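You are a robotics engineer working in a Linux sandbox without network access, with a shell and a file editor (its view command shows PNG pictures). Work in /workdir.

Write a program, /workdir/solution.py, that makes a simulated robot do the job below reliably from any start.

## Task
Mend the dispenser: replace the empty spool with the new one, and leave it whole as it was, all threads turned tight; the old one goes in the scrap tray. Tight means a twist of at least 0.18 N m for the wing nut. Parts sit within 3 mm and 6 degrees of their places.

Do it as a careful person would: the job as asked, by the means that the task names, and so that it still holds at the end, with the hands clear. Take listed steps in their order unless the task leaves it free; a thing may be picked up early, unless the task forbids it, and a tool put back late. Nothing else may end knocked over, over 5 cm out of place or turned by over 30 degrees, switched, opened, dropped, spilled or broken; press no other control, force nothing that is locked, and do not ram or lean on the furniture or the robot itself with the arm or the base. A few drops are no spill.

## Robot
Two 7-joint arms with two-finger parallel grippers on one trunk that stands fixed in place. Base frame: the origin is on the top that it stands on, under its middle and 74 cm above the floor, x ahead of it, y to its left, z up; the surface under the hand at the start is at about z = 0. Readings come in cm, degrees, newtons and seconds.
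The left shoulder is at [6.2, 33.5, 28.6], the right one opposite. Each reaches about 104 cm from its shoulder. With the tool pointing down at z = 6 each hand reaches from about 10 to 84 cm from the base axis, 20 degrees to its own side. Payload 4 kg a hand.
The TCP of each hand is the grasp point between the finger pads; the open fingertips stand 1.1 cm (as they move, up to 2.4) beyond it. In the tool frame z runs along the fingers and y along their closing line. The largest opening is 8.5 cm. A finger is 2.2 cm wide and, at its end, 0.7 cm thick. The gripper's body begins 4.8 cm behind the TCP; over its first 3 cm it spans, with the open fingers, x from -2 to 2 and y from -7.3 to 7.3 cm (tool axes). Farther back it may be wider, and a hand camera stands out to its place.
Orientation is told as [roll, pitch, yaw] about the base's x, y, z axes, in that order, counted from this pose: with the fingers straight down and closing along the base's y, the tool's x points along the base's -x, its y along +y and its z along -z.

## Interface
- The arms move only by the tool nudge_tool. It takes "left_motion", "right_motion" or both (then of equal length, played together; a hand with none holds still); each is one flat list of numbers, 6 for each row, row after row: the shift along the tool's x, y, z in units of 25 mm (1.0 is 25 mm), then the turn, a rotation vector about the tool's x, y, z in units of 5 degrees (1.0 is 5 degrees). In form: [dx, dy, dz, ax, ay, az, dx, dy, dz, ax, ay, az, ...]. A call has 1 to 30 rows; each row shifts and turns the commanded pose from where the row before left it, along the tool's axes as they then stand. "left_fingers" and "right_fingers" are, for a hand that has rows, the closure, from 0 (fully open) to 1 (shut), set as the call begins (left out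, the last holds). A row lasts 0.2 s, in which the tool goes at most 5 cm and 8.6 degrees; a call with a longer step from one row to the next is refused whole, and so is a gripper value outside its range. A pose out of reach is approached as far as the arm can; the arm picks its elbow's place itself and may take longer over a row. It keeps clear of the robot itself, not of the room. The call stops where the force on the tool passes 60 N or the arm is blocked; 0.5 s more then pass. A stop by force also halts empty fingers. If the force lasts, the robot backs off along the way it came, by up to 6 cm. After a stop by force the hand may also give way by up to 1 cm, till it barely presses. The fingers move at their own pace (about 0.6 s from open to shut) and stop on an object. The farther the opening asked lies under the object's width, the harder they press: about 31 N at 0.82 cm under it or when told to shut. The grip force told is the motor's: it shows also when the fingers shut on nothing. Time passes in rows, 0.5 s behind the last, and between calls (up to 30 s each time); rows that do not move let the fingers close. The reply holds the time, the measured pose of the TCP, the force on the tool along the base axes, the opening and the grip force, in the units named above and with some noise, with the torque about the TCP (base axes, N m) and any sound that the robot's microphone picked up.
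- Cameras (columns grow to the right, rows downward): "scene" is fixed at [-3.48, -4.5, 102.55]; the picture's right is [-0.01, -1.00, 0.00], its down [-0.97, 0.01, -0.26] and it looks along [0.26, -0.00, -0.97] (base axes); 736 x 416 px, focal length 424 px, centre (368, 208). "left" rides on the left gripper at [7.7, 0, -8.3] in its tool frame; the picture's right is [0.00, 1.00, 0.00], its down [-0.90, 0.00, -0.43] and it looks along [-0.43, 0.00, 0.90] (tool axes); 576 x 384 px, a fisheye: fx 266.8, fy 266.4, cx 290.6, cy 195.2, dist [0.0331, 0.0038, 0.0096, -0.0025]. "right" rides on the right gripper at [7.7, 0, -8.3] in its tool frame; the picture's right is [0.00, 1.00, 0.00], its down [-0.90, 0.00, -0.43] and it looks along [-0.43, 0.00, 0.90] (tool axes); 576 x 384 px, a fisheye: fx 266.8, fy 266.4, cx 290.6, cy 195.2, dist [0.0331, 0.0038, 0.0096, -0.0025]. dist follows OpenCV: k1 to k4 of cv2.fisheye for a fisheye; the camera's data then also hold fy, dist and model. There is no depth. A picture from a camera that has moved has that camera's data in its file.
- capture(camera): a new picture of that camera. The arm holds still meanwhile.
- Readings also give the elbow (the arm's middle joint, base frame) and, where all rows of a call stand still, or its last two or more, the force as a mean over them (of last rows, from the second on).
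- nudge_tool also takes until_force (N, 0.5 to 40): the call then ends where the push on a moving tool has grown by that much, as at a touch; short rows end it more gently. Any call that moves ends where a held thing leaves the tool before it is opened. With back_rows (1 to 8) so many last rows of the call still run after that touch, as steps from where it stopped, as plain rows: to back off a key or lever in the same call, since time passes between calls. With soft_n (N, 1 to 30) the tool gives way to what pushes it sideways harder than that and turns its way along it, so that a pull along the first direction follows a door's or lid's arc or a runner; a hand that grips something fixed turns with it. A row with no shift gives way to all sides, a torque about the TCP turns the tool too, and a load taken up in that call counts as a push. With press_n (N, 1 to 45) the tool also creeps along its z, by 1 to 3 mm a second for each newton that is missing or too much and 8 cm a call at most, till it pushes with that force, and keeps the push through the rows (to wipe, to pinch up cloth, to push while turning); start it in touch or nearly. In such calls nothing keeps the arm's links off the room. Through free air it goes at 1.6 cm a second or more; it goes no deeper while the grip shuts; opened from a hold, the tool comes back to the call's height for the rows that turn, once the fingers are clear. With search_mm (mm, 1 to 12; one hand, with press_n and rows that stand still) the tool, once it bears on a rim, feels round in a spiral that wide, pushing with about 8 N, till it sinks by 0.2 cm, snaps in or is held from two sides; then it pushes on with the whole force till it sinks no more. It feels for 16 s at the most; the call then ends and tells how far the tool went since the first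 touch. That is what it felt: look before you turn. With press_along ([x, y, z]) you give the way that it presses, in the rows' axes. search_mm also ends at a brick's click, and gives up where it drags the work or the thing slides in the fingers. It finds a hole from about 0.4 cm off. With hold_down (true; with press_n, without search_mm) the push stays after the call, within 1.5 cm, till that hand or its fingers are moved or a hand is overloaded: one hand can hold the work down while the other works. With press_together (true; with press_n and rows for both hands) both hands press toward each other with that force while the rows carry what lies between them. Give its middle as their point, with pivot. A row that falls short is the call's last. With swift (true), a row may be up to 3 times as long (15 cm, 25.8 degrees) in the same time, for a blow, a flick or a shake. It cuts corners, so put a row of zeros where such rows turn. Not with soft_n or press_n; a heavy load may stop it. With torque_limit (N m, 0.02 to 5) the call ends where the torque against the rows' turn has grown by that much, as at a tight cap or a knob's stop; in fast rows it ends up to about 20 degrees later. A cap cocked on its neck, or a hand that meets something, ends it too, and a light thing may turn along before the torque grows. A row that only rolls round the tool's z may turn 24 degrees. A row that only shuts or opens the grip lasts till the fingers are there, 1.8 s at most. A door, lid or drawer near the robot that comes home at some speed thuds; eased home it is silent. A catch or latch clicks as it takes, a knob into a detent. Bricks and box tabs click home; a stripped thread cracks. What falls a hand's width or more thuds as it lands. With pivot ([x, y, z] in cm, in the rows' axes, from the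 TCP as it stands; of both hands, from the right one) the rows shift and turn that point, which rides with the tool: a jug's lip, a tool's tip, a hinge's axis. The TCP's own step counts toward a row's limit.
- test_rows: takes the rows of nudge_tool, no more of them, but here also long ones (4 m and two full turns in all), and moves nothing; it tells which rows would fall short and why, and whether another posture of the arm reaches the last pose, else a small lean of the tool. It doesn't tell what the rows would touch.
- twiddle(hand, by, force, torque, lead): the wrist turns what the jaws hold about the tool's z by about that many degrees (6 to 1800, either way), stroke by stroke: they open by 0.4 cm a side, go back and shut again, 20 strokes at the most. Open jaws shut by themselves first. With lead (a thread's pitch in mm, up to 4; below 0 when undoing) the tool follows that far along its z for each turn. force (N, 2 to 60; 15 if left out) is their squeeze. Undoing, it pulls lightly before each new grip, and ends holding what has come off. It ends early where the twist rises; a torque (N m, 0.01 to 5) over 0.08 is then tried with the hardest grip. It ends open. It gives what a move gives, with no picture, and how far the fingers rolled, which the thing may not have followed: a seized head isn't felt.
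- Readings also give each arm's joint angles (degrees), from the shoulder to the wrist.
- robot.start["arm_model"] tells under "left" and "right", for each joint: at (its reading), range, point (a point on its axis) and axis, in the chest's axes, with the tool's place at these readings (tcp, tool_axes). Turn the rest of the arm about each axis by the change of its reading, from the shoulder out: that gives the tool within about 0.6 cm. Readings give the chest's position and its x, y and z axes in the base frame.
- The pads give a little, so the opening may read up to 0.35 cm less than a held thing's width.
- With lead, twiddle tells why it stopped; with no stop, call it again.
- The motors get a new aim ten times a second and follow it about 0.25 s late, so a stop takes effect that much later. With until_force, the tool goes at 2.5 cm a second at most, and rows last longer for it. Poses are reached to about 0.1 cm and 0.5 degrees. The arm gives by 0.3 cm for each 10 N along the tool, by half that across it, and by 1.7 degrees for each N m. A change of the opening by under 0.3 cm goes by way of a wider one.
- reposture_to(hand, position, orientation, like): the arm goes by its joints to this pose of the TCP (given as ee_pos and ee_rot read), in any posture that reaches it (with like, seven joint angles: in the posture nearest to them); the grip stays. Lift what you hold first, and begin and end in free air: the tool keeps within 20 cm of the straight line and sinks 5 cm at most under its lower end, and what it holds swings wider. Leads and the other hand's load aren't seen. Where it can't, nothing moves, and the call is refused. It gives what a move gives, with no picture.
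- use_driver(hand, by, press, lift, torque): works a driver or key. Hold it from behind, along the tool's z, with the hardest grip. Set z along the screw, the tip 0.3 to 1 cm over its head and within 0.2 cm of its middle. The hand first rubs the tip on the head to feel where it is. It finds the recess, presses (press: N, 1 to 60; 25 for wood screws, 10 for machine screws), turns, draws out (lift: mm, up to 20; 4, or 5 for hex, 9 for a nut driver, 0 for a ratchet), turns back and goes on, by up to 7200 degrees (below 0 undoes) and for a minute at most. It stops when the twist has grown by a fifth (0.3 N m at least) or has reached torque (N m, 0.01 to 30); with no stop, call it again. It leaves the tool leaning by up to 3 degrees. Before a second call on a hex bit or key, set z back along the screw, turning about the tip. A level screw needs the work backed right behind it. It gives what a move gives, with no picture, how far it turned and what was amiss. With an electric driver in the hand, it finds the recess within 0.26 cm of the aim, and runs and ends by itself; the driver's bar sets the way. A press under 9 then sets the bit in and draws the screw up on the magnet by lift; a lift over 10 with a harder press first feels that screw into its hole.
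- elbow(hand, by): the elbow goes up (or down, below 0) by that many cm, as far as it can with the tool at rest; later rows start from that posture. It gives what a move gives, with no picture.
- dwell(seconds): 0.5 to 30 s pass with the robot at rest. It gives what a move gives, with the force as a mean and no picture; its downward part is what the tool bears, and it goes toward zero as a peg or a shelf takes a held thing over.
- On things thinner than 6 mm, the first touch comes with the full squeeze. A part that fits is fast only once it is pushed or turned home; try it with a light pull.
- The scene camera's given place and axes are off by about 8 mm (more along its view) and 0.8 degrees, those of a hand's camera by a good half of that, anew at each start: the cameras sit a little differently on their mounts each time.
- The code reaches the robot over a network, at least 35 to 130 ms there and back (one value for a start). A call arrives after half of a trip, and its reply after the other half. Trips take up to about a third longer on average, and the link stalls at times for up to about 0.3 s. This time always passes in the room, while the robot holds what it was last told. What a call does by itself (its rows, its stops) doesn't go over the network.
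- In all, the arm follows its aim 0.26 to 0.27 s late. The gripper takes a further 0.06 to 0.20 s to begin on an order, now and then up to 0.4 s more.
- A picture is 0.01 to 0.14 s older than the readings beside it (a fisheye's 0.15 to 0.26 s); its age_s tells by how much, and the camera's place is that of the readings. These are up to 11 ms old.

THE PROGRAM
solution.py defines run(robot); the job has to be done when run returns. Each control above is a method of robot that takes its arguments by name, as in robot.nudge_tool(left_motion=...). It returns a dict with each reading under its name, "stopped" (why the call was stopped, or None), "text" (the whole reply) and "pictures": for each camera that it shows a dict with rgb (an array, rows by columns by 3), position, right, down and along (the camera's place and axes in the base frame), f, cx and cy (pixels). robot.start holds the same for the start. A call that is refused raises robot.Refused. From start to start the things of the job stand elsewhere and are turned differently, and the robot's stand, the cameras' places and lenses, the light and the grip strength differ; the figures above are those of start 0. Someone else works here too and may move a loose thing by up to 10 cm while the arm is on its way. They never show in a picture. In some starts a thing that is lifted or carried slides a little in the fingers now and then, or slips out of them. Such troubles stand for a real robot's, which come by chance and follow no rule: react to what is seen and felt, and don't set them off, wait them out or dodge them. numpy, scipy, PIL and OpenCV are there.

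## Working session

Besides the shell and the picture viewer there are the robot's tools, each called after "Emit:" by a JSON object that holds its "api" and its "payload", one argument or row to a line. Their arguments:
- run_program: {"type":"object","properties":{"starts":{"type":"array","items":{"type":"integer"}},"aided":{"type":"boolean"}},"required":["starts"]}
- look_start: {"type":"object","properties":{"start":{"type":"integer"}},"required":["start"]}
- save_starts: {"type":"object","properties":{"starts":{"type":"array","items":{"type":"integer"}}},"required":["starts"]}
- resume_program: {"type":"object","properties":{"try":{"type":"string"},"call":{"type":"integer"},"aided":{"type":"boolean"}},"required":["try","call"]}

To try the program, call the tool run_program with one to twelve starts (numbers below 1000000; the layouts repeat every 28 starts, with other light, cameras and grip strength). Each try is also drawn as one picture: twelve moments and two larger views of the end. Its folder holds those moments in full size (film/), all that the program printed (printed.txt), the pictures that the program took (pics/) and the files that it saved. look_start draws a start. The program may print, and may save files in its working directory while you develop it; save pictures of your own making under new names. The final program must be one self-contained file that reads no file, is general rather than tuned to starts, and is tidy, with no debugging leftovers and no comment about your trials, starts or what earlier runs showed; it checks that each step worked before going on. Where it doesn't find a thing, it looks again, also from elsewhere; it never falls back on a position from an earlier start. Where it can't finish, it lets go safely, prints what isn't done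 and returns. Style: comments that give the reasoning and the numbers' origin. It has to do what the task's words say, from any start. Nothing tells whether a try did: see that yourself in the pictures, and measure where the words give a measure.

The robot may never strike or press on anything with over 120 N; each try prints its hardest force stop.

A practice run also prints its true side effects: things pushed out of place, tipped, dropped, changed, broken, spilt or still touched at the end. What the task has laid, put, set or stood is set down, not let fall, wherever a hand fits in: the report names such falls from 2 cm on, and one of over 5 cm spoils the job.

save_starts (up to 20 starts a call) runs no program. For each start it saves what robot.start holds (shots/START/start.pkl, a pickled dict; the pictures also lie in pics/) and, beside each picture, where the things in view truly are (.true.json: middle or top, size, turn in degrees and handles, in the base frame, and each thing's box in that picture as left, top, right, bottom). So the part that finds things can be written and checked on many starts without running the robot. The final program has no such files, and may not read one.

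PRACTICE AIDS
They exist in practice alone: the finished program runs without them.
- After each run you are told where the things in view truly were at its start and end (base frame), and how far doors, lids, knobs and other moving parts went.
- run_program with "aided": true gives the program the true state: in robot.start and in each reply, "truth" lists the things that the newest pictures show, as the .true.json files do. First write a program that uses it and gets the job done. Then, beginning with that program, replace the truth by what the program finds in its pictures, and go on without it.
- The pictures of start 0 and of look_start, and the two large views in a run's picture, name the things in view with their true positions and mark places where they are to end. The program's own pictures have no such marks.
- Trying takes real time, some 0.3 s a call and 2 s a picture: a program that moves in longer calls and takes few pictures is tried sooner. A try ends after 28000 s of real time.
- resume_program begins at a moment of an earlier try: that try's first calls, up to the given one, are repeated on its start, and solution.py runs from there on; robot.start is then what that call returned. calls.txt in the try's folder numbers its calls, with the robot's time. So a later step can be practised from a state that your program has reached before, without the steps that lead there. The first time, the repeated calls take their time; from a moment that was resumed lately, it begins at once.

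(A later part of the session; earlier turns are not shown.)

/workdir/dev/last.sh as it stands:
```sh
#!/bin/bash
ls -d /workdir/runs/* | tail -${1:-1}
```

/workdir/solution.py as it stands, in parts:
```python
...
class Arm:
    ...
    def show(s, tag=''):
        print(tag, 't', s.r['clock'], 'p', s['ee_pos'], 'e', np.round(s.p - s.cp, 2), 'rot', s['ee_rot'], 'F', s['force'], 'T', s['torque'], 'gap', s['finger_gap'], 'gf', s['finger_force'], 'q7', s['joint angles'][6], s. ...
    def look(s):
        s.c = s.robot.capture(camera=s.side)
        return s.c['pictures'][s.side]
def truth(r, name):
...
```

```bash
cd /workdir; cat > dev/motion.py <<'EOF'
import math
from collections import namedtuple

import cv2
import numpy as np
from scipy.optimize import least_squares
from scipy.spatial.transform import Rotation

UP = np.array([0.0, 0.0, 1.0])
TOOL_DOWN = np.diag([-1.0, 1.0, -1.0])
STILL = [0.0] * 6
WRIST = 30.95
OPEN = 8.5

Pose = namedtuple("Pose", "p yaw tilt", defaults=(0.0,))


class Trouble(Exception):
    pass


def axes(yaw, tilt=0.0):
    return Rotation.from_euler("yz", [-tilt, yaw], degrees=True).as_matrix() @ TOOL_DOWN


def wrap(angle, period=360.0):
    return (angle + period / 2) % period - period / 2


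def at(xy, z):
    return np.array([xy[0], xy[1], z], float)


class Arm:
    def __init__(self, robot, side, reading):
        self.robot, self.side, self.reading = robot, side, reading
        self.shoulder = np.array(robot.start["arm_model"][side]["point"][0]) * [1, 1, 0] + at((0, 0), robot.start["chest position"][2])
        self.resync()

    def read(self, name):
        return self.reading[f"{self.side}_{name}"]

    @property
    def p(self):
        return np.array(self.read("ee_pos"), float)

    @property
    def R(self):
        return Rotation.from_euler("xyz", self.read("ee_rot"), degrees=True).as_matrix() @ TOOL_DOWN

    @property
    def force(self):
        return np.array(self.read("force"), float)

    @property
    def gap(self):
        return self.read("finger_gap")

    def bearing(self, p):
        return math.degrees(math.atan2(p[1] - self.shoulder[1], p[0] - self.shoulder[0]))

    def yaw_for(self, p, twist):
        return self.bearing(p) - 180 + twist

    def span(self, pose):
        return np.linalg.norm(pose.p - WRIST * axes(pose.yaw, pose.tilt)[:, 2] - self.shoulder)

    def resync(self):
        R = self.R
        yaw = math.degrees(math.atan2(-R[0, 1], R[1, 1]))
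        near = self.yaw_for(self.p, self.read("joint angles")[6])
        self.aim_p, self.aim_R = self.p, R
        self.pose = Pose(self.p, near + wrap(yaw - near), math.degrees(math.asin(-R[2, 0])))

    def path(self, a, b, step, turn):
        ra, rb = a.p - self.shoulder, b.p - self.shoulder
        sweep = self.bearing(b.p) - self.bearing(a.p)
        r0, r1 = math.hypot(*ra[:2]), math.hypot(*rb[:2])
        length = math.hypot(math.radians(sweep) * max(r0, r1), r1 - r0, rb[2] - ra[2])
        n = max(1, math.ceil(length / step), math.ceil(math.hypot(b.yaw - a.yaw, b.tilt - a.tilt) / turn))
        poses = []
        for t in np.arange(1, n + 1) / n:
            r, az = r0 + t * (r1 - r0), math.radians(self.bearing(a.p) + t * sweep)
            p = self.shoulder + [r * math.cos(az), r * math.sin(az), ra[2] + t * (rb[2] - ra[2])]
            poses.append(Pose(p, a.yaw + t * (b.yaw - a.yaw), a.tilt + t * (b.tilt - a.tilt)))
        return poses

    def rows(self, poses):
        p, R, rows = self.aim_p, self.aim_R, []
        for pose in poses:
            Rn = axes(pose.yaw, pose.tilt)
            rows.append([*(R.T @ (pose.p - p) / 2.5), *(Rotation.from_matrix(R.T @ Rn).as_rotvec(degrees=True) / 5)])
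            p, R = pose.p, Rn
        return rows

    def send(self, rows, gap=None, **options):
        args = {f"{self.side}_motion": [float(v) for row in rows for v in row]}
        if gap is not None:
            args[f"{self.side}_fingers"] = float(np.clip(1 - gap / OPEN, 0, 1))
        self.reading = self.robot.nudge_tool(**args, **options)
        for row in rows:
            self.aim_p = self.aim_p + self.aim_R @ np.array(row[:3]) * 2.5
            self.aim_R = self.aim_R @ Rotation.from_rotvec(np.array(row[3:]) * 5, degrees=True).as_matrix()
        done = not self.reading["stopped"] and "out of reach" not in self.reading["text"]
        trace(self, rows, gap, options)
        if not done or "press_n" in options:
            self.resync()
        return done

    def follow(self, poses, gap=None, still=0, **options):
        for i in range(0, len(poses), 30 - still):
            part = poses[i:i + 30 - still]
            last = i + len(part) == len(poses)
            self.pose = part[-1]
            if not self.send(self.rows(part) + [STILL] * (still if last else 0), gap, **options):
                return False
        return True

    def move(self, p=None, yaw=None, tilt=None, step=3.5, turn=8.0, **options):
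        goal = Pose(self.pose.p if p is None else np.array(p, float), self.pose.yaw if yaw is None else yaw, self.pose.tilt if tilt is None else tilt)
        return self.follow(self.path(self.pose, goal, step, turn), **options)

    def go(self, p=None, yaw=None, tilt=None, **options):
        if not self.move(p, yaw, tilt, **options):
            raise Trouble("a move fell short: " + str(self.reading["stopped"] or "out of reach"))
        if np.linalg.norm(self.p - self.aim_p) > 0.3:
            self.settle(0.2)

    def settle(self, within=0.06, tries=4):
        goal = self.pose
        for _ in range(tries):
            if np.linalg.norm((self.p - goal.p) * [1, 1, 0.4]) <= within:
                break
            self.aim_p = self.p
            self.follow([goal], still=1)

    def spin(self, by, rise=0.0, turn=23.0, **options):
        n = math.ceil(abs(by) / turn)
        self.pose = Pose(self.pose.p + rise * UP, self.pose.yaw + by, self.pose.tilt)
        still = options.pop("still", 0)
        return self.send([[0, 0, -rise / n / 2.5, 0, 0, -by / n / 5]] * n + [STILL] * still, **options)

    def grip(self, gap):
        return self.send([STILL] * 3, gap)

    def picture(self):
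        shot = self.robot.capture(camera=self.side)
        keep(self, shot)
        return shot["pictures"][self.side]
EOF
cat > dev/debug.py <<'EOF'
import pickle as _pk
_LOG = open('log.txt', 'w'); _TAG = ['']; _SHOTS = []; _LAST = {}
_SHORT = {'dispenser foot': 'F', 'brake disc': 'D', 'wing nut': 'N', 'empty spool': 'E', 'spool': 'S', 'scrap tray': 'T'}
def note(*a):
    print(*a, file=_LOG, flush=True)
def tag(t):
    _TAG[0] = t; note('##', t)
def _f(v, n=2): return ' '.join(f'{x:.{n}f}' for x in v)
def _truth(r):
    out = []
    for t in r.get('truth', []) or []:
        if t['name'] in _SHORT and 'centre' in t:
            s = f"{_SHORT[t['name']]}({_f(t['centre'], 1)} y{t['yaw']:.0f} t{t['tilt']})"
            if _LAST.get(t['name']) != s: out.append(s); _LAST[t['name']] = s
    return ' '.join(out)
def trace(a, rows, gap, options):
    r = a.reading
    ex = [l for l in r['text'].split('\n') if not l.startswith(('left_', 'right_', 'chest', 'clock', 'right joints', 'left joints', 'stops so far'))]
    q = a.read('joint angles')
    note(f"{r['clock']:.0f} {a.side[0]} n{len(rows)}{'' if gap is None else ' g%.1f' % gap} {options or ''} p {_f(a.p)} e {_f(a.p - a.aim_p)} r {_f(a.read('ee_rot'), 1)} F {_f(a.force, 1)} T {_f(a.read('torque'))} gap {a.gap} {a.read('finger_force'):.0f}N q3,4,7 {q[2]:.0f} {q[3]:.0f} {q[6]:.0f}", _truth(r), *[e[:170] for e in ex])
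def keep(a, shot):
    pic = shot['pictures'][a.side]
    rec = dict(tag=_TAG[0], side=a.side, pic=pic, p=a.p, R=a.R, gap=a.gap, truth=shot.get('truth'), pose=tuple(a.pose), taken=shot.get('taken'))
    with open('shots.pkl', 'ab') as f: _pk.dump(rec, f)
    note('   pic', len(_SHOTS), _TAG[0], _truth(shot)); _SHOTS.append(1)
def true(r, name):
    for t in r['truth']:
        if t['name'] == name and 'centre' in t: return t
EOF
cat > dev/e7.py <<'EOF'
def run(robot):
    a = Arm(robot, 'right', robot.start); l = Arm(robot, 'left', robot.start)
    for h, xy in ((l, (30, 40)), (a, None)):
        h.go(at(h.p, 38))
        p = at(xy, 38) if xy else h.pose.p
        h.go(p, h.yaw_for(p, 0))
    def T(name):
        return true(a.reading, name)
    def L(t):
        tag(t); a.picture()
    c = np.array(T('dispenser foot')['centre'])[:2]
    a.go(at(c, 30), a.yaw_for(c, 0)); L('high')
    sp = np.array(T('spool')['centre']); tray = np.array(T('scrap tray')['centre'])
    fy = T('wing nut')['yaw']
    y0 = a.yaw_for(c, 0)
    for tw in (90, 0, -90):
        a.go(at(c, 16), y0 + tw); L('calib')
    a.go(at(c, 22), y0); L('calib')
    yw = y0 + wrap(fy - y0, 180)
    a.go(at(c, 14), yw, gap=5.6); L('over nut'); a.settle()
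    a.go(at(c, 11.8), step=1); a.settle()
    tot = 0
    for i in range(14):
        a.grip(0)
        by = y0 + 90 - a.pose.yaw
        a.spin(by, 0.125 * by / 360); tot += by
        if tot >= 1600:
            p = a.pose.p
            a.move(p + 0.3 * UP, still=3)
            if a.force[2] > -3: break
            a.move(p)
        a.grip(5.6)
        a.spin(-180)
    note('total', tot)
    a.go(at(c, 14), step=1); L('nut held')
    P1 = c + [-4, 14]; P2 = c + [13, 4]
    a.go(yaw=y0); L('nut held')
    a.go(at(P1, 14)); a.go(at(P1, 4)); L('nut low')
    a.move(at(P1, 2.0), step=0.2, until_force=3); L('nut touch')
    a.grip(4); a.go(at(P1, 7)); L('nut down'); a.go(at(P1, 16), gap=6.2); L('nut down')
    a.go(at(c, 16)); L('over disc')
    a.go(at(c, 10.45), step=1); a.settle(); a.grip(0); L('disc grip')
    a.go(at(c, 14), step=0.5); L('disc held')
    a.go(at(P2, 14)); a.go(at(P2, 4)); a.move(at(P2, 1.5), step=0.2, until_force=3); L('disc touch')
    a.grip(6); a.go(at(P2, 7)); L('disc down'); a.go(at(P2, 16), gap=8); L('disc down')
    a.go(at(c, 16), yw); L('over old')
    a.go(at(c, 8.2), step=1); a.settle(); a.grip(0); L('old grip')
    a.go(at(c, 18), step=1); L('old held')
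    a.go(at(tray, 18), a.yaw_for(tray, 0)); L('old held'); a.go(at(tray, 8)); a.move(at(tray, 5.5), step=0.2, until_force=3); L('old touch')
    a.grip(8); a.go(at(tray, 16)); L('old down')
    for tw in (90, -90, 0):
        a.go(at(c, 15), y0 + tw); L('bare')
    a.go(at(sp, 16), a.yaw_for(sp, 0)); L('over new'); sp = np.array(T('spool')['centre']); a.go(at(sp, 11)); L('over new')
    a.go(at(sp, 6.0), step=1); a.settle(); a.grip(0); L('new grip')
    a.go(at(sp, 17.5), step=2); L('new held')
    a.go(at(c, 16.5), yw); a.settle(); L('new over')
    a.move(at(c, 7.5), step=0.3, until_force=5); L('new in')
    a.grip(8); a.go(at(c, 16)); L('new left')
    a.go(at(P2, 16), y0, gap=6.2); a.go(at(P2, 7)); L('disc lying'); a.go(at(P2, 2.55), step=2); a.settle(); a.grip(0); L('disc grip')
    a.go(at(P2, 14)); a.go(at(c, 13)); a.settle(); L('disc over')
    a.move(at(c, 10), step=0.2, until_force=5); L('disc in')
    a.grip(6); a.go(at(c, 16)); L('disc left')
    a.go(at(P1, 16), gap=4); a.go(at(P1, 7)); L('nut lying'); a.go(at(P1, 2.7), step=2); a.settle(); a.grip(0); L('nut grip')
    a.go(at(P1, 14)); a.go(at(c, 13.2), y0 + 90); a.settle(); L('nut over')
    a.move(at(c, 11.8), step=0.1, until_force=4); L('nut on')
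EOF
cat dev/motion.py dev/debug.py dev/e7.py > solution.py
```

```text
(no output)
```

Emit:
{"api": "run_program", "payload": {
  "starts": [7],
  "aided": true
}}

```text
start 7: the program crashed; ended at 4 s after 2 calls; force stops 0; side effects: none; picture: runs/010_start7/film.png
truly, at the start (base frame, cm): dispenser foot middle [24.1, -10.2, 4.9], turned -92.0 degrees; spool middle [38.6, -21.6, 2.9], turned 123.0 degrees; brake disc middle [24.1, -10.2, 8.5], turned -92.0 degrees; wing nut middle [24.1, -10.2, 10.2], turned -92.0 degrees; empty spool middle [24.1, -10.2, 5.0], turned -92.0 degrees; scrap tray top [33.5, 12.0, 0.4], turned -90.0 degrees; leaflet middle [58.0, -15.6, 13.3], turned -93.0 degrees; scrap tray middle [33.5, 12.0, 1.3], turned -90.0 degrees; strap buckle middle [33.0, 29.5, 0.7], turned -30.0 degrees
truly, at the end (base frame, cm): dispenser foot middle [24.1, -10.2, 4.9], turned -92.0 degrees; spool middle [38.6, -21.6, 2.9], turned 123.0 degrees; brake disc middle [24.1, -10.2, 8.5], turned -92.0 degrees; wing nut middle [24.1, -10.2, 10.2], turned -92.0 degrees; empty spool middle [24.1, -10.2, 5.0], turned -92.0 degrees; scrap tray top [33.5, 12.0, 0.4], turned -90.0 degrees; leaflet middle [58.0, -15.6, 13.3], turned -93.0 degrees; two-hole stopper middle [39.5, 36.5, 0.7], turned -55.0 degrees; strap buckle middle [33.0, 29.5, 0.7], turned -30.0 degrees; scrap tray middle [33.5, 12.0, 1.3], turned -90.0 degrees
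Traceback (most recent call last):
  File "solution.py", line 183, in run
    h.go(p, h.yaw_for(p, 0))
    ~~~~^^^^^^^^^^^^^^^^^^^^
  File "solution.py", line 125, in go
    raise Trouble("a move fell short: " + str(self.reading["stopped"] or "out of reach"))
<run_path>.Trouble: a move fell short: out of reach
```

```bash
cd /workdir; ls $(dev/last.sh); grep -v "^   pic.*[a-z] $" $(dev/last.sh)/log.txt | cut -c1-230 | awk 'NR<30 || NR>52'
```

```text
calls.txt
film
film.png
log.txt
pics
printed.txt
solution.py
1 l n3  p 54.13 3.68 38.05 e -0.10 0.01 0.05 r 0.0 0.0 0.0 F 0.4 0.2 -0.4 T 0.02 0.01 -0.04 gap 8.5 0N q3,4,7 -19 39 143 F(24.1 -10.2 4.9 y-92 t0) S(38.6 -21.6 2.9 y123 t0) D(24.1 -10.2 8.5 y-92 t0) N(24.1 -10.2 10.2 y-92 t0) E(24
4 l n21  p 50.11 21.53 37.69 e 20.11 -18.47 -0.31 r 0.0 -0.2 -57.0 F 0.2 0.0 0.5 T 0.02 0.01 -0.05 gap 8.5 0N q3,4,7 -109 68 175  left hand out of reach, approached as far as the arm can: row 8 (row 8: joint 6, 7 at its end (1 is 
```

```bash
cd /workdir; python3 - <<'EOF'
s=open('dev/motion.py').read()
s=s.replace("""        self.shoulder = np.array(robot.start["arm_model"][side]["point"][0]) * [1, 1, 0] + at((0, 0), robot.start["chest position"][2])
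""","""        model = robot.start["arm_model"][side]
        self.shoulder = at(model["point"][0], robot.start["chest position"][2])
        self.hand_sign = -np.sign(np.dot(model["axis"][6], model["tool_axes"][2]))
""").replace("""self.yaw_for(self.p, self.read("joint angles")[6])""","""self.yaw_for(self.p, self.hand_sign * self.read("joint angles")[6])""")
open('dev/motion.py','w').write(s)
EOF
cat dev/motion.py dev/debug.py dev/e7.py > solution.py
```

```text
(no output)
```

Emit:
{"api": "run_program", "payload": {
  "starts": [7],
  "aided": true
}}

```text
start 7: the program ran to its end; ended at 280 s after 182 calls; force stops 0; side effects: wing nut is still touched; picture: runs/011_start7/film.png
truly, at the start (base frame, cm): dispenser foot middle [24.1, -10.2, 4.9], turned -92.0 degrees; spool middle [38.6, -21.6, 2.9], turned 123.0 degrees; brake disc middle [24.1, -10.2, 8.5], turned -92.0 degrees; wing nut middle [24.1, -10.2, 10.2], turned -92.0 degrees; empty spool middle [24.1, -10.2, 5.0], turned -92.0 degrees; scrap tray top [33.5, 12.0, 0.4], turned -90.0 degrees; leaflet middle [58.0, -15.6, 13.3], turned -93.0 degrees; scrap tray middle [33.5, 12.0, 1.3], turned -90.0 degrees; strap buckle middle [33.0, 29.5, 0.7], turned -30.0 degrees
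truly, at the end (base frame, cm): dispenser foot middle [24.1, -10.2, 4.9], turned -92.0 degrees; spool middle [24.2, -10.3, 5.0], turned -168.0 degrees; brake disc middle [24.1, -10.2, 8.5], turned -92.0 degrees; wing nut middle [24.1, -10.2, 10.9], turned 142.0 degrees; empty spool middle [33.5, 12.1, 3.3], turned -121.0 degrees; scrap tray top [33.5, 12.0, 0.4], turned -90.0 degrees; scrap tray middle [33.5, 12.0, 1.3], turned -90.0 degrees; leaflet middle [58.0, -15.6, 13.3], turned -93.0 degrees; ball stopper middle [26.5, 36.0, 1.1], turned -90.0 degrees; two-hole stopper middle [39.5, 36.5, 0.7], turned -55.0 degrees; strap buckle middle [33.0, 29.5, 0.7], turned -30.0 degrees; sample case middle [30.5, 53.0, 1.1], turned -90.0 degrees; case lid middle [46.5, 53.0, 2.5], turned -88.0 degrees
```

```bash
cd /workdir; grep -v "^   pic.*[a-z] $" $(dev/last.sh)/log.txt | sed 's/stopped in row.*asked/STOP/; s/q3,4,7/q/' | cut -c1-210 | awk 'NR<22 || NR>58' | grep -E "##|\(|STOP|reach|total|g0.0" | awk '/^##/{printf "%s: ", $0; next}{print}'
```

```text
1 l n3  p 54.12 3.68 38.07 e -0.11 0.01 0.07 r 0.0 0.0 0.0 F 0.6 0.1 -0.3 T 0.03 0.03 -0.04 gap 8.5 0N q -19 39 143 F(24.1 -10.2 4.9 y-92 t0) S(38.6 -21.6 2.9 y123 t0) D(24.1 -10.2 8.5 y-92 t0) N(24.1 -10.2 10.
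## high: ## calib: ## calib: ## calib: ## calib: ## over nut: 124 r n3 g0.0  p 24.15 -10.26 12.41 e 0.05 -0.06 0.09 r 0.0 0.2 141.7 F -1.1 -2.0 0.3 T -0.07 0.02 -0.04 gap 1.7 37N q 84 132 -33 
127 r n8  p 24.06 -10.18 12.46 e -0.04 0.02 0.08 r 0.3 0.3 -37.9 F -5.8 0.8 -2.1 T 0.04 0.01 -0.03 gap 1.7 37N q -52 129 59 N(24.1 -10.2 10.8 y143 t0)
136 r n3 g0.0  p 24.16 -10.26 12.61 e 0.06 -0.06 0.23 r 0.0 0.0 141.5 F -2.1 -2.5 1.3 T -0.03 0.01 0.00 gap 1.69 37N q 84 131 -34 
139 r n8  p 24.02 -10.15 12.68 e -0.08 0.05 0.24 r 0.2 0.1 -38.3 F -3.8 0.8 -0.1 T 0.08 -0.04 0.01 gap 1.69 37N q -52 128 59 N(24.1 -10.2 10.8 y-38 t0)
140 r n4  p 24.03 -10.17 12.69 e -0.07 0.03 -0.05 r 0.3 0.4 -37.8 F -3.0 2.2 -5.6 T 0.06 0.04 0.02 gap 1.69 37N q -52 129 60 N(24.1 -10.2 10.8 y-37 t0)
148 r n3 g0.0  p 24.11 -10.23 12.60 e 0.01 -0.03 0.16 r -0.1 0.0 141.4 F -1.9 -2.0 -0.5 T -0.06 0.05 -0.02 gap 1.75 37N q 84 131 -34 
151 r n8  p 24.13 -10.21 12.73 e 0.03 -0.01 0.22 r 0.1 0.1 -38.1 F -4.9 -0.1 0.2 T 0.00 0.08 0.00 gap 1.75 37N q -52 128 60 N(24.2 -10.2 11.0 y143 t0)
152 r n4  p 24.20 -10.29 12.91 e 0.10 -0.09 0.10 r 0.1 -0.1 -38.6 F -0.4 -0.3 -0.5 T 0.01 0.03 0.00 gap 1.75 37N q -52 128 59 N(24.2 -10.3 11.2 y142 t0)
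total 2033.5553572884028
153 r n2  p 24.14 -10.32 14.17 e 0.04 -0.12 0.17 r 0.1 0.0 -38.7 F -0.2 0.5 -0.4 T -0.02 0.01 0.02 gap 1.75 37N q -54 127 62 N(24.2 -10.3 12.4 y142 t0)
## nut held: 156 r n12  p 24.19 -10.27 14.17 e 0.09 -0.07 0.17 r 0.3 0.0 -128.4 F 0.0 -0.2 -0.8 T -0.01 -0.01 -0.03 gap 1.75 37N q -29 127 -13 N(24.2 -10.3 12.4 y53 t0)
## nut held: 158 r n5  p 20.12 3.96 14.08 e 0.02 0.16 0.08 r 0.3 -0.1 -128.2 F -0.5 0.7 0.1 T 0.00 -0.01 0.01 gap 1.75 37N q -28 110 -34 N(20.1 3.9 12.3 y53 t0)
159 r n3  p 20.31 3.84 4.22 e 0.21 0.04 0.22 r 0.2 0.0 -128.3 F 0.8 -0.6 -0.3 T 0.01 -0.02 -0.02 gap 1.75 37N q -20 115 -40 N(20.3 3.8 2.5 y53 t0)
160 r n2  p 20.10 3.76 4.02 e 0.00 -0.04 0.02 r 0.2 0.0 -128.3 F 0.7 -0.5 -0.2 T -0.02 0.02 0.00 gap 1.75 37N q -20 116 -41 N(20.1 3.7 2.3 y53 t0)
## nut low: 163 r n10 {'until_force': 3} p 19.98 3.69 2.82 e -0.12 -0.11 0.82 r 0.2 0.0 -128.3 F -0.2 0.2 -0.3 T -0.02 -0.02 0.01 gap 1.75 37N q -19 116 -41 N(20.0 3.7 1.1 y53 t0) STOP; the commanded pose now lies on the r
## nut touch: ## nut down: ## nut down: ## over disc: 175 r n3 g0.0  p 24.07 -10.20 10.50 e -0.03 0.00 0.05 r -0.3 0.1 -128.3 F 1.1 -1.0 0.2 T 0.00 -0.05 -0.01 gap 3.61 37N q -25 131 -16 
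## disc grip: 178 r n8  p 24.05 -10.11 14.02 e -0.05 0.09 0.02 r -0.3 0.2 -128.3 F -0.3 -0.3 -0.8 T 0.01 -0.03 -0.02 gap 3.61 36N q -28 128 -12 D(24.1 -10.1 12.1 y-92 t0)
## disc held:    pic 14 disc held D(24.1 -10.1 12.0 y-92 t0)
180 r n5  p 37.11 -6.15 13.99 e 0.01 0.05 -0.01 r 0.0 -0.1 -128.3 F 1.1 -0.8 0.3 T 0.02 -0.03 0.02 gap 3.61 36N q -24 107 -3 D(37.1 -6.2 12.0 y-92 t1)
181 r n3  p 36.87 -6.15 3.90 e -0.23 0.05 -0.10 r 0.0 -0.1 -128.3 F -0.1 -0.7 0.2 T -0.02 -0.01 -0.04 gap 3.61 37N q -17 113 -9 D(36.9 -6.1 1.9 y-92 t1)
183 r n13 {'until_force': 3} p 37.03 -6.21 2.58 e -0.07 -0.01 1.08 r 0.0 -0.1 -128.4 F -1.0 0.1 0.5 T 0.02 0.00 -0.03 gap 3.61 36N q -16 113 -9 D(37.0 -6.2 0.6 y-92 t1) STOP; the commanded pose now lies on the 
## disc touch: 185 r n3 g6.0  p 37.04 -6.20 2.58 e 0.01 0.01 0.00 r 0.0 -0.1 -128.4 F 0.3 -0.7 0.6 T 0.00 0.01 0.02 gap 6.04 0N q -16 113 -9 D(37.0 -6.2 0.6 y-92 t0)
## disc down: ## disc down: ## over old: 195 r n3 g0.0  p 24.11 -10.17 8.19 e 0.01 0.03 -0.01 r 0.0 -0.2 -92.0 F -0.2 0.1 0.0 T 0.00 -0.02 0.01 gap 5.27 37N q -28 132 10 
## old grip: 197 r n10  p 24.00 -10.19 17.97 e -0.10 0.01 -0.03 r 0.0 -0.2 -92.0 F 0.3 0.3 0.0 T 0.00 0.00 0.00 gap 5.27 37N q -38 123 26 E(24.0 -10.2 14.8 y-92 t0)
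## old held:    pic 20 old held E(24.0 -10.3 14.8 y-92 t0)
200 r n7  p 33.38 12.17 18.00 e -0.12 0.17 0.00 r -0.2 0.0 -121.6 F 0.0 0.4 -0.5 T 0.02 -0.06 0.02 gap 5.27 37N q -26 80 -14 E(33.4 12.2 14.8 y-122 t0)
## old held:    pic 21 old held E(33.4 12.2 14.8 y-121 t0)
201 r n3  p 33.60 12.17 7.99 e 0.10 0.17 -0.01 r -0.2 0.2 -121.4 F 0.8 -0.4 -0.3 T -0.04 -0.01 0.00 gap 5.27 37N q -23 86 -16 E(33.6 12.2 4.8 y-121 t0)
204 r n13 {'until_force': 3} p 33.49 12.07 6.51 e -0.01 0.07 1.01 r -0.2 0.1 -121.5 F -0.3 0.7 -0.2 T 0.00 0.01 0.00 gap 5.27 37N q -22 87 -17 E(33.5 12.1 3.3 y-121 t0) STOP; the commanded pose now lies on the 
## old touch: ## old down: ## bare: ## bare: ## bare: ## over new: ## over new: 226 r n3 g0.0  p 38.61 -21.60 6.05 e 0.01 0.00 0.05 r 0.1 0.1 -160.6 F 0.3 0.0 -0.1 T 0.01 0.01 -0.02 gap 5.39 37N q -13 124 -14 
## new grip: 228 r n6  p 38.67 -21.60 17.67 e 0.07 0.00 0.17 r 0.0 0.1 -160.6 F -0.6 0.3 -0.3 T 0.01 0.02 0.01 gap 5.39 37N q -18 116 -7 S(38.6 -21.6 14.5 y123 t0)
## new held: 230 r n9  p 24.20 -10.24 16.61 e 0.10 -0.04 0.11 r -0.1 0.1 -92.1 F -0.7 -0.7 -0.5 T 0.02 0.00 0.02 gap 5.39 37N q -40 125 23 S(24.2 -10.3 13.5 y-168 t0)
231 r n2  p 24.15 -10.19 16.47 e 0.05 0.01 -0.03 r -0.4 0.1 -92.2 F -0.3 -0.5 -0.9 T -0.01 -0.02 0.03 gap 5.39 37N q -40 125 23 S(24.1 -10.2 13.3 y-168 t1)
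## new over: 238 r n30 {'until_force': 5} p 24.13 -10.21 8.16 e 0.03 -0.01 0.66 r 0.3 0.0 -92.2 F -0.7 0.3 0.4 T -0.01 0.05 0.01 gap 5.39 36N q -31 132 6 S(24.1 -10.3 5.0 y-168 t0) STOP; the commanded pose now lies on the r
## new in: ## new left: ## disc lying: 251 r n3 g0.0  p 37.05 -6.19 2.66 e -0.05 0.01 0.11 r -0.3 -0.3 -128.2 F -0.2 0.1 -0.6 T -0.01 0.02 -0.01 gap 3.6 37N q -19 112 -11 
## disc grip: 253 r n4  p 37.16 -6.29 14.02 e 0.06 -0.09 0.02 r -0.3 -0.3 -128.2 F -0.9 -0.3 0.2 T 0.02 0.00 -0.02 gap 3.6 36N q -26 107 -4 D(37.2 -6.3 12.0 y-92 t0)
254 r n5  p 24.18 -10.38 13.12 e 0.08 -0.18 0.12 r -0.2 -0.2 -128.2 F -0.2 0.2 0.8 T -0.04 -0.01 0.01 gap 3.6 37N q -29 128 -13 D(24.2 -10.4 11.1 y-92 t0)
255 r n2  p 24.04 -10.17 12.95 e -0.06 0.03 -0.05 r -0.3 -0.3 -128.2 F -0.8 0.2 -0.3 T 0.00 -0.02 0.00 gap 3.6 37N q -29 128 -14 D(24.0 -10.2 10.9 y-92 t0)
256 r n2  p 24.18 -10.18 13.05 e 0.08 0.02 0.05 r -0.3 -0.3 -128.2 F 0.4 0.3 0.1 T -0.03 0.01 0.01 gap 3.6 36N q -29 128 -14 D(24.2 -10.2 11.0 y-92 t0)
257 r n2  p 24.01 -10.20 12.95 e -0.09 0.00 -0.05 r -0.3 -0.3 -128.2 F 0.1 -0.7 -0.3 T 0.02 -0.01 0.00 gap 3.6 36N q -29 128 -14 D(24.0 -10.2 10.9 y-92 t0)
258 r n2  p 24.17 -10.20 12.94 e 0.07 0.00 -0.06 r -0.3 -0.3 -128.2 F 0.2 -0.1 0.3 T 0.06 -0.05 0.01 gap 3.6 37N q -29 128 -14 D(24.2 -10.2 10.9 y-92 t0)
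## disc over:    pic 36 disc over D(24.3 -10.1 11.0 y-92 t0)
262 r n15 {'until_force': 5} p 24.09 -10.17 10.53 e -0.01 0.03 0.53 r -0.2 -0.3 -128.2 F 0.4 0.0 0.7 T -0.02 0.03 -0.02 gap 3.6 37N q -26 130 -17 D(24.1 -10.2 8.5 y-92 t0) STOP; the commanded pose now lies on t
## disc in: ## disc left: ## nut lying: 272 r n3 g0.0  p 20.20 3.88 2.73 e 0.10 0.08 0.03 r -0.2 -0.2 -128.3 F -0.4 -0.4 0.9 T -0.04 -0.01 -0.01 gap 1.71 36N q -19 116 -41 N(20.0 3.6 1.1 y53 t0)
## nut grip: 274 r n4  p 20.27 3.80 14.02 e 0.17 0.00 0.02 r -0.2 -0.2 -128.3 F 0.2 -0.1 0.0 T -0.03 0.07 0.02 gap 1.71 37N q -28 110 -33 N(20.1 3.6 12.4 y52 t0)
277 r n12  p 24.29 -10.36 13.27 e 0.19 -0.16 0.07 r 0.1 -0.1 -38.6 F -0.9 -0.1 -1.1 T 0.00 0.00 -0.02 gap 1.71 37N q -57 128 56 N(24.5 -10.5 11.6 y142 t0)
278 r n2  p 24.12 -10.18 13.16 e 0.02 0.02 -0.04 r 0.1 -0.2 -38.8 F -0.5 0.4 -0.8 T -0.02 0.00 -0.02 gap 1.71 37N q -57 128 55 N(24.3 -10.4 11.6 y142 t0)
## nut over:    pic 41 nut over N(24.4 -10.4 11.6 y142 t0)
280 r n14 {'until_force': 4} p 23.89 -10.04 12.49 e -0.21 0.16 0.69 r 0.0 0.0 -38.7 F -3.8 0.6 -2.5 T -0.02 0.05 0.01 gap 1.71 37N q -56 128 54 S(24.2 -10.3 5.0 y-168 t0) N(24.1 -10.2 10.9 y142 t0) STOP; the co
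## nut on: 
```

```bash
cd /workdir; ls $(dev/last.sh); cat > dev/sh.py <<'EOF'
import pickle, sys, glob, numpy as np
from PIL import Image, ImageDraw
def load(run):
    if str(run).isdigit(): run = glob.glob(f'/workdir/runs/{int(run):03d}_*')[0]
    out = []
    with open(run + '/shots.pkl', 'rb') as f:
        while True:
            try: out.append(pickle.load(f))
            except EOFError: return out
def sheet(ims, labels, cols, scale=1.0, out='/tmp/m.png'):
    ims = [Image.fromarray(np.ascontiguousarray(i)) for i in ims]
    ims = [i.resize((int(i.width*scale), int(i.height*scale)), Image.LANCZOS) for i in ims]
    w = max(i.width for i in ims); h = max(i.height for i in ims)
    m = Image.new('RGB', (w*cols, h*((len(ims)+cols-1)//cols)))
    for k, i in enumerate(ims):
        ImageDraw.Draw(i).text((3, 3), str(labels[k]), fill=(255, 255, 0))
        m.paste(i, ((k % cols)*w, (k//cols)*h))
    m.save(out)
EOF
grep "pic " $(dev/last.sh)/log.txt | cut -c1-30 | tr -s ' \n' ' '; ls $(dev/last.sh)/pics | head -12
```

```text
calls.txt
film
film.png
log.txt
pics
printed.txt
shots.pkl
solution.py
 pic 0 high pic 1 calib pic 2 calib pic 3 calib pic 4 calib pic 5 over nut pic 6 nut held pic 7 nut held pic 8 nut low pic 9 nut touch pic 10 nut down pic 11 nut down pic 12 over disc pic 13 disc grip pic 14 disc held D(24.1 -10 pic 15 disc touch pic 16 disc down pic 17 disc down pic 18 over old pic 19 old grip pic 20 old held E(24.0 -10. pic 21 old held E(33.4 12.2 pic 22 old touch pic 23 old down pic 24 bare pic 25 bare pic 26 bare pic 27 over new pic 28 over new pic 29 new grip pic 30 new held pic 31 new over pic 32 new in pic 33 new left pic 34 disc lying pic 35 disc grip pic 36 disc over D(24.3 -10 pic 37 disc in pic 38 disc left pic 39 nut lying pic 40 nut grip pic 41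 nut over N(24.4 -10. pic 42 nut on 000_left.json
000_left.png
000_right.json
000_right.png
000_scene.json
000_scene.png
008_right.json
008_right.png
011_right.json
011_right.png
013_right.json
013_right.png
```

```bash
cd /workdir; python3 - <<'EOF'
import sys; sys.path.insert(0,'dev')
from sh import *
S=load(11)
ids=[2,5,6,8,10,11,12,14,16,18,20,26,28,30,31,33,36,38,41,42]
sheet([S[i]['pic']['rgb'][50:370,140:440] for i in ids],[f"{i} {S[i]['tag']}" for i in ids],5,1.15)
EOF
```

```text
(no output)
```

View /tmp/m.png

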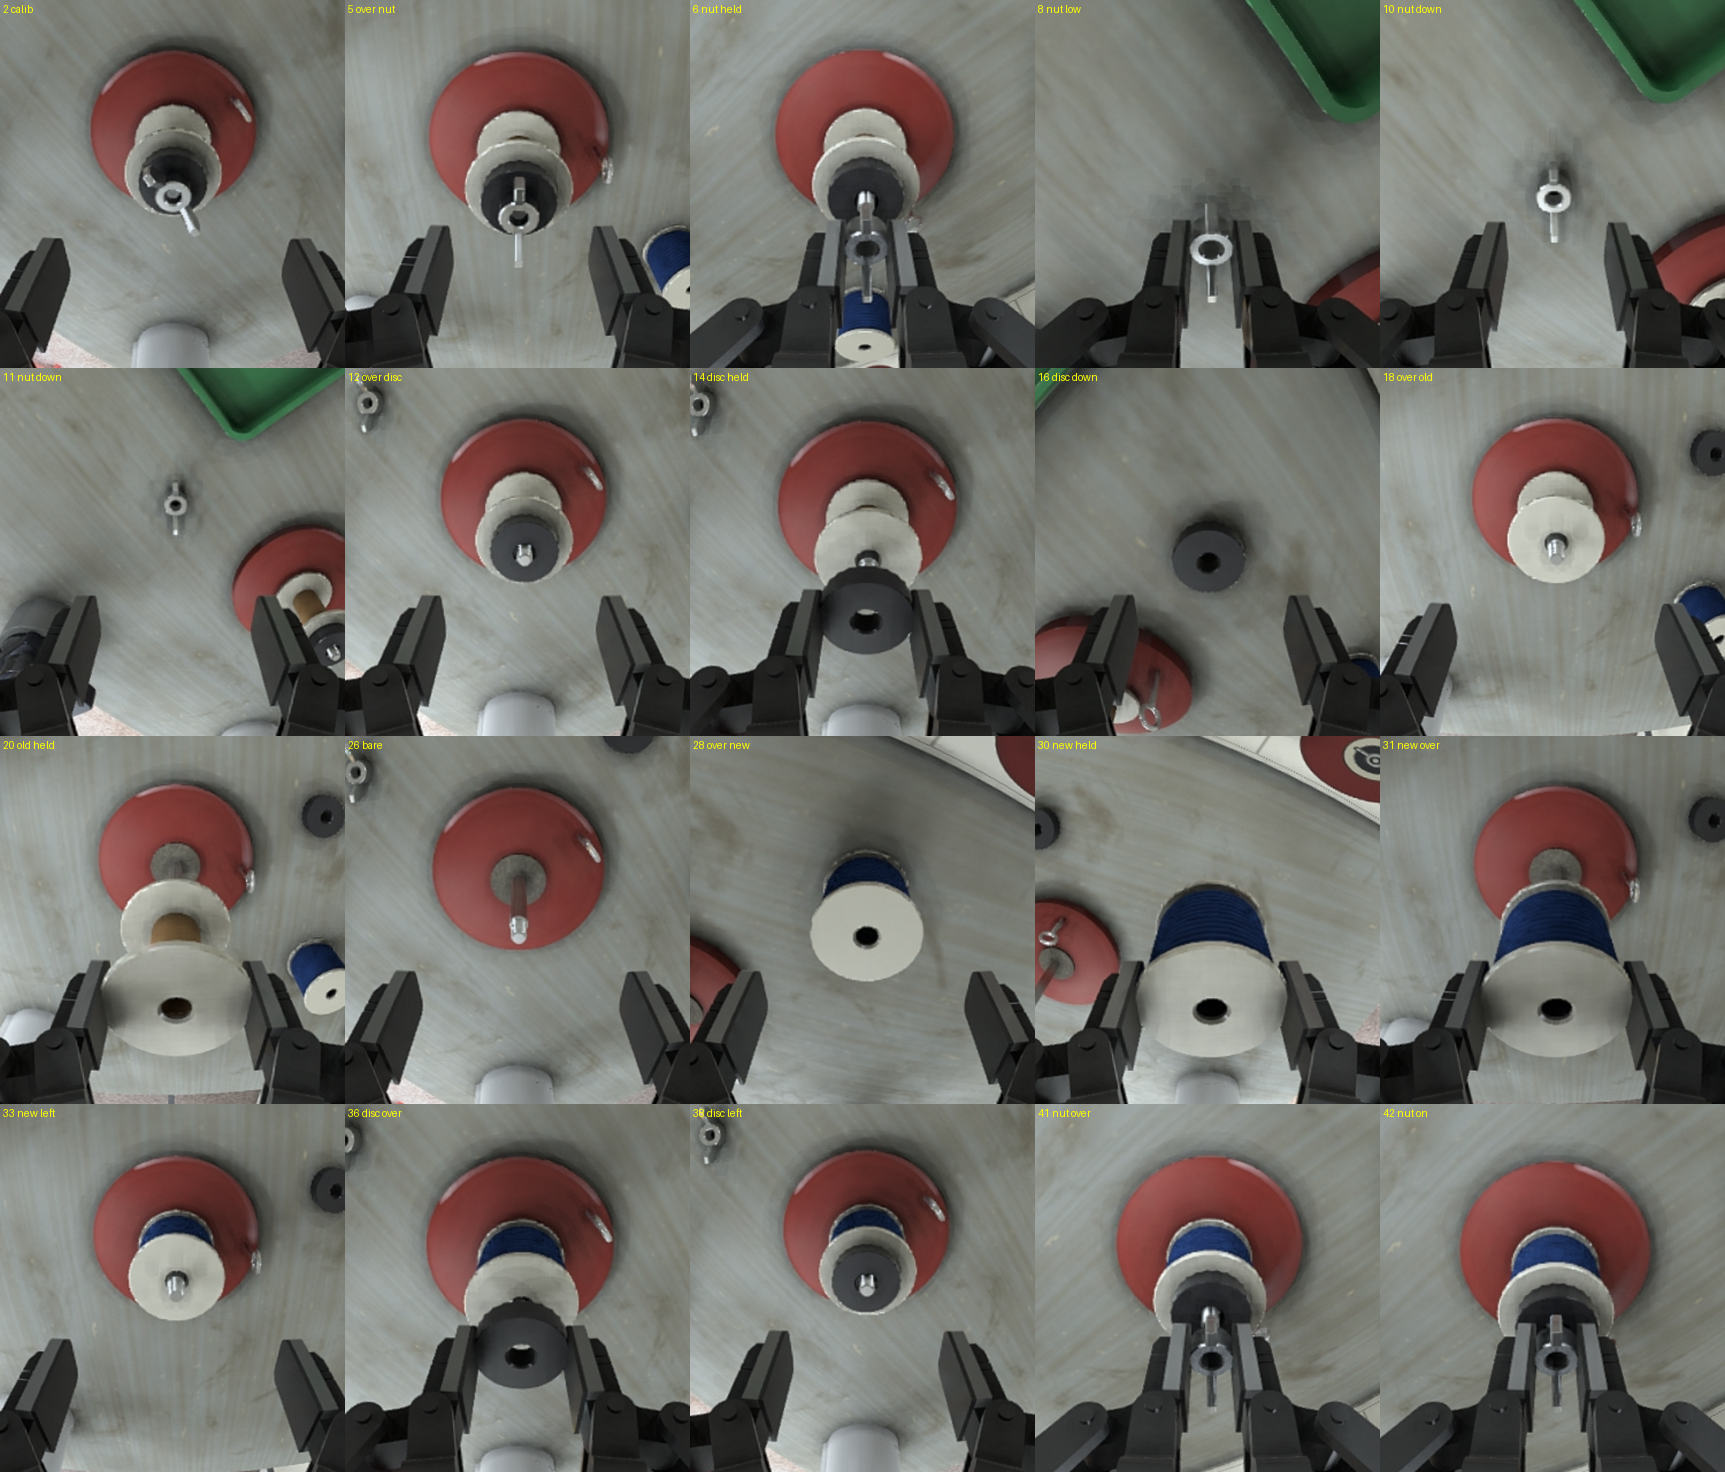

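```bash
cd /workdir; tail -3 runs/011_start7/calls.txt; cat > dev/e8.py <<'EOF'
def run(robot):
    r = robot.dwell(seconds=0.5)
    a = Arm(robot, 'right', r)
    c = np.array([24.1, -10.2])
    y0 = a.yaw_for(c, 0)
    for i in range(14):
        by = y0 - 90 - a.pose.yaw
        ok = a.spin(by, 0.125 * by / 360, turn=15, press_n=5, torque_limit=0.12)
        if not ok: break
        if i == 0:
            p = a.pose.p; a.move(p + 0.3 * UP, still=3); a.move(p)
        a.grip(5.6)
        a.spin(180)
        a.move(at(c, a.p[2]))
        a.grip(0)
    tag('seated')
    for i in range(3):
        a.reading = robot.dwell(seconds=0.5); trace(a, [], None, {})
    for lim in (0.2, 0.1):
        a.spin(-60, turn=2, torque_limit=lim)
        for i in range(3):
            a.reading = robot.dwell(seconds=0.5); trace(a, [], None, {})
    a.grip(5.6); a.go(at(c, 15)); a.picture()
EOF
cat dev/motion.py dev/debug.py dev/e8.py > solution.py
```

```text
180 277.9 s capture
181 280.0 s nudge_tool
182 280.1 s capture
```

Emit:
{"api": "resume_program", "payload": {
  "try": "011_start7",
  "call": 181,
  "aided": true
}}

```text
start 7: the program ran to its end; ended at 361 s after 33 calls; force stops 0; side effects: none; picture: runs/012_start7/film.png
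truly, at the start (base frame, cm): dispenser foot middle [24.1, -10.2, 4.9], turned -92.0 degrees; spool middle [38.6, -21.6, 2.9], turned 123.0 degrees; brake disc middle [24.1, -10.2, 8.5], turned -92.0 degrees; wing nut middle [24.1, -10.2, 10.2], turned -92.0 degrees; empty spool middle [24.1, -10.2, 5.0], turned -92.0 degrees; scrap tray top [33.5, 12.0, 0.4], turned -90.0 degrees; leaflet middle [58.0, -15.6, 13.3], turned -93.0 degrees; scrap tray middle [33.5, 12.0, 1.3], turned -90.0 degrees; strap buckle middle [33.0, 29.5, 0.7], turned -30.0 degrees
truly, at the end (base frame, cm): dispenser foot middle [23.8, -9.5, 4.9], turned -100.0 degrees; spool middle [23.8, -9.6, 5.0], turned 19.0 degrees; brake disc middle [23.8, -9.6, 8.5], turned 91.0 degrees; wing nut middle [23.8, -9.5, 10.6], turned 45.0 degrees; empty spool middle [33.5, 12.1, 3.3], turned -121.0 degrees; scrap tray top [33.5, 12.0, 0.4], turned -90.0 degrees; scrap tray middle [33.5, 12.0, 1.3], turned -90.0 degrees; leaflet middle [58.0, -15.6, 13.3], turned -93.0 degrees; ball stopper middle [26.5, 36.0, 1.1], turned -90.0 degrees; two-hole stopper middle [39.5, 36.5, 0.7], turned -55.0 degrees; strap buckle middle [33.0, 29.5, 0.7], turned -30.0 degrees; sample case middle [30.5, 53.0, 1.1], turned -90.0 degrees; case lid middle [46.5, 53.0, 2.5], turned -88.0 degrees
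```

```bash
cd /workdir; cat $(dev/last.sh)/log.txt | sed 's/q3,4,7/q/' | grep -v "g5.6" | cut -c1-270 | grep -vE " n8  | n1  "
```

```text
284 r n12 {'press_n': 5, 'torque_limit': 0.12} p 24.25 -10.34 12.45 e 0.33 -0.25 -0.02 r 0.1 0.6 141.7 F 3.1 -7.5 6.6 T -0.17 -0.11 -0.01 gap 1.74 37N q -5 130 -93 F(24.1 -10.2 4.9 y-92 t0) S(24.1 -10.2 5.0 y-168 t0) D(24.1 -10.2 8.5 y-92 t0) N(24.1 -10.2 10.8 y-38 t0) 
285 r n4  p 24.24 -10.35 12.45 e -0.01 -0.01 -0.30 r -0.1 0.5 141.6 F 3.3 -4.3 -4.4 T -0.16 -0.04 0.02 gap 1.74 37N q -5 130 -93 
294 r n3 g0.0  p 23.84 -9.98 12.03 e -0.26 0.22 -0.22 r -0.2 0.8 -38.3 F -1.9 -1.5 2.0 T -0.08 0.04 0.00 gap 1.75 37N q -79 128 32 
302 r n13 {'press_n': 5, 'torque_limit': 0.12} p 24.08 -10.44 11.95 e -0.02 -0.24 -0.24 r 0.3 -0.2 141.2 F 5.3 -11.9 5.4 T -0.10 -0.10 0.00 gap 1.75 37N q -25 130 -104 F(23.8 -10.2 4.9 y-94 t0) S(23.8 -10.3 5.0 y-170 t0) D(23.8 -10.2 8.5 y-95 t0) N(23.8 -10.2 10.7 y141 
309 r n3 g0.0  p 23.65 -10.04 11.67 e -0.45 0.16 -0.18 r -0.2 0.6 -38.4 F -7.8 -9.6 2.6 T -0.20 0.14 -0.04 gap 1.69 37N q -87 129 22 F(23.8 -10.2 5.0 y-94 t0) S(23.8 -10.2 5.0 y-170 t0) N(23.8 -10.2 10.8 y142 t0)
316 r n12 {'press_n': 5, 'torque_limit': 0.12} p 23.93 -10.25 11.58 e -0.17 -0.05 -0.21 r 0.4 -0.1 141.7 F 1.7 -12.3 4.2 T -0.17 -0.02 0.04 gap 1.69 36N q -36 129 -112 F(23.7 -10.1 5.0 y-95 t0) S(23.7 -10.2 5.0 y-171 t0) D(23.8 -10.1 8.5 y-95 t0) N(23.7 -10.1 10.7 y-38 
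324 r n3 g0.0  p 23.72 -10.02 11.54 e -0.38 0.18 -0.06 r 0.0 0.1 -38.0 F -8.9 -10.3 5.2 T -0.20 0.14 -0.02 gap 1.66 37N q -87 129 22 F(23.8 -10.1 4.9 y-95 t0) S(23.8 -10.1 5.0 y-171 t0) D(23.8 -10.1 8.5 y-95 t0) N(23.8 -10.1 10.7 y-38 t0)
332 r n13 {'press_n': 5, 'torque_limit': 0.12} p 23.91 -9.58 11.53 e -0.19 0.62 -0.01 r -0.5 0.0 163.7 F -1.0 0.1 -0.1 T -0.11 -0.04 -0.03 gap 1.71 37N q -43 129 -97 F(23.8 -9.5 4.9 y-100 t0) S(23.8 -9.5 5.0 y104 t0) D(23.8 -9.5 8.5 y176 t0) N(23.8 -9.5 10.6 y164 t0) st
## seated
333 r n0  p 23.91 -9.58 11.53 e 0.00 0.00 0.00 r -0.5 0.0 163.7 F -0.5 0.8 0.8 T -0.05 0.06 -0.02 gap 1.71 37N q -43 129 -97 
334 r n0  p 23.91 -9.58 11.53 e 0.00 0.00 0.00 r -0.5 0.0 163.7 F 0.1 0.7 -0.7 T -0.03 0.03 0.00 gap 1.71 37N q -43 129 -97 
336 r n0  p 23.91 -9.58 11.53 e 0.00 0.00 0.00 r -0.5 0.0 163.7 F 0.4 0.7 0.3 T -0.04 0.00 0.01 gap 1.71 37N q -43 129 -97 
344 r n30 {'torque_limit': 0.2} p 23.86 -9.63 11.52 e -0.05 -0.05 -0.01 r -0.1 -0.4 104.0 F -3.1 -2.6 1.0 T -0.24 0.08 0.06 gap 1.71 37N q -26 130 -144 S(23.8 -9.5 5.0 y58 t0) D(23.8 -9.5 8.5 y130 t0) N(23.8 -9.5 10.6 y105 t0)
345 r n0  p 23.86 -9.63 11.52 e -0.05 -0.05 -0.01 r -0.1 -0.5 104.0 F -2.7 -1.8 1.1 T -0.23 0.04 0.10 gap 1.71 37N q -26 130 -144 
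346 r n0  p 23.86 -9.63 11.52 e -0.05 -0.05 -0.01 r -0.1 -0.5 104.0 F -2.5 -1.9 0.5 T -0.24 0.03 0.07 gap 1.71 37N q -26 130 -144 
348 r n0  p 23.87 -9.63 11.52 e -0.04 -0.05 -0.01 r -0.1 -0.5 103.9 F -2.4 -2.5 0.4 T -0.24 0.06 0.05 gap 1.71 36N q -26 130 -144 
354 r n30 {'torque_limit': 0.1} p 23.78 -9.60 11.53 e -0.13 -0.02 0.00 r 0.3 -0.2 44.1 F -3.7 -0.3 0.9 T 0.01 0.08 0.02 gap 1.71 37N q 24 131 -173 S(23.8 -9.6 5.0 y19 t0) D(23.8 -9.6 8.5 y91 t0) N(23.8 -9.5 10.6 y45 t0)
356 r n0  p 23.78 -9.60 11.53 e -0.13 -0.02 0.00 r 0.3 -0.2 44.1 F -4.3 -0.2 0.4 T 0.01 0.07 0.02 gap 1.71 37N q 24 131 -173 
357 r n0  p 23.78 -9.60 11.53 e -0.13 -0.02 0.00 r 0.3 -0.2 44.1 F -4.4 -0.7 -0.1 T 0.00 0.09 0.01 gap 1.71 37N q 24 131 -173 
358 r n0  p 23.78 -9.60 11.53 e -0.13 -0.02 0.00 r 0.2 -0.2 44.1 F -5.4 -0.7 0.0 T 0.00 0.07 0.05 gap 1.71 37N q 24 131 -173 
361 r n2  p 24.07 -10.26 15.13 e -0.03 -0.06 0.13 r 0.3 -0.3 44.1 F 0.7 0.9 0.0 T 0.00 0.02 -0.01 gap 5.61 0N q 35 129 -174 
   pic 0 seated 
```

```bash
cd /workdir; cat > dev/e9.py <<'EOF'
def run(robot):
    a = Arm(robot, 'right', robot.start); l = Arm(robot, 'left', robot.start)
    for h, xy in ((l, (30, 40)), (a, None)):
        h.go(at(h.p, 38))
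        p = at(xy, 38) if xy else h.pose.p
        h.go(p, h.yaw_for(p, 0), turn=8.5)
    K = {}
    def T(name):
        t = true(a.reading, name)
        if t: K[name] = t
        return K[name]
    def L(t):
        tag(t); a.picture()
    for n in ('spool', 'dispenser foot'): K[n] = true(robot.start, n)
    c = np.array(T('dispenser foot')['centre'])[:2]
    a.go(at(c, 30), a.yaw_for(c, 0), still=2); L('high')
    y0 = a.yaw_for(c, 0)
    for tw, z in ((90, 15), (0, 21), (-90, 15)):
        a.go(at(c, z), y0 + tw, still=2); L('calib')
    sp = np.array(T('spool')['centre'])
    tilt = next(t for t in (0, 10, 15, 20, 25, 30) if a.span(Pose(at(sp, 6), a.yaw_for(sp, 0), t)) > 26)
    a.go(at(sp, 17), a.yaw_for(sp, 0), tilt, still=2); L('over new')
    sp = np.array(T('spool')['centre'])
    a.go(at(sp, 11), still=2); L('over new')
    sp = np.array(T('spool')['centre'])
    a.go(at(sp, 6), step=1.5); a.grip(0); L('new grip')
    for i in range(2):
        a.go(at(sp, 19), step=2); L('new held')
        a.go(at(c, 19), y0); L('new held')
        a.go(at(sp, 19), a.yaw_for(sp, 0))
        a.go(at(sp, 9)); L('new held')
    a.move(at(sp, 5), step=0.4, until_force=3); a.grip(8); a.go(at(sp, 12)); L('end')
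EOF
cat dev/motion.py dev/debug.py dev/e9.py > solution.py
```

```text
(no output)
```

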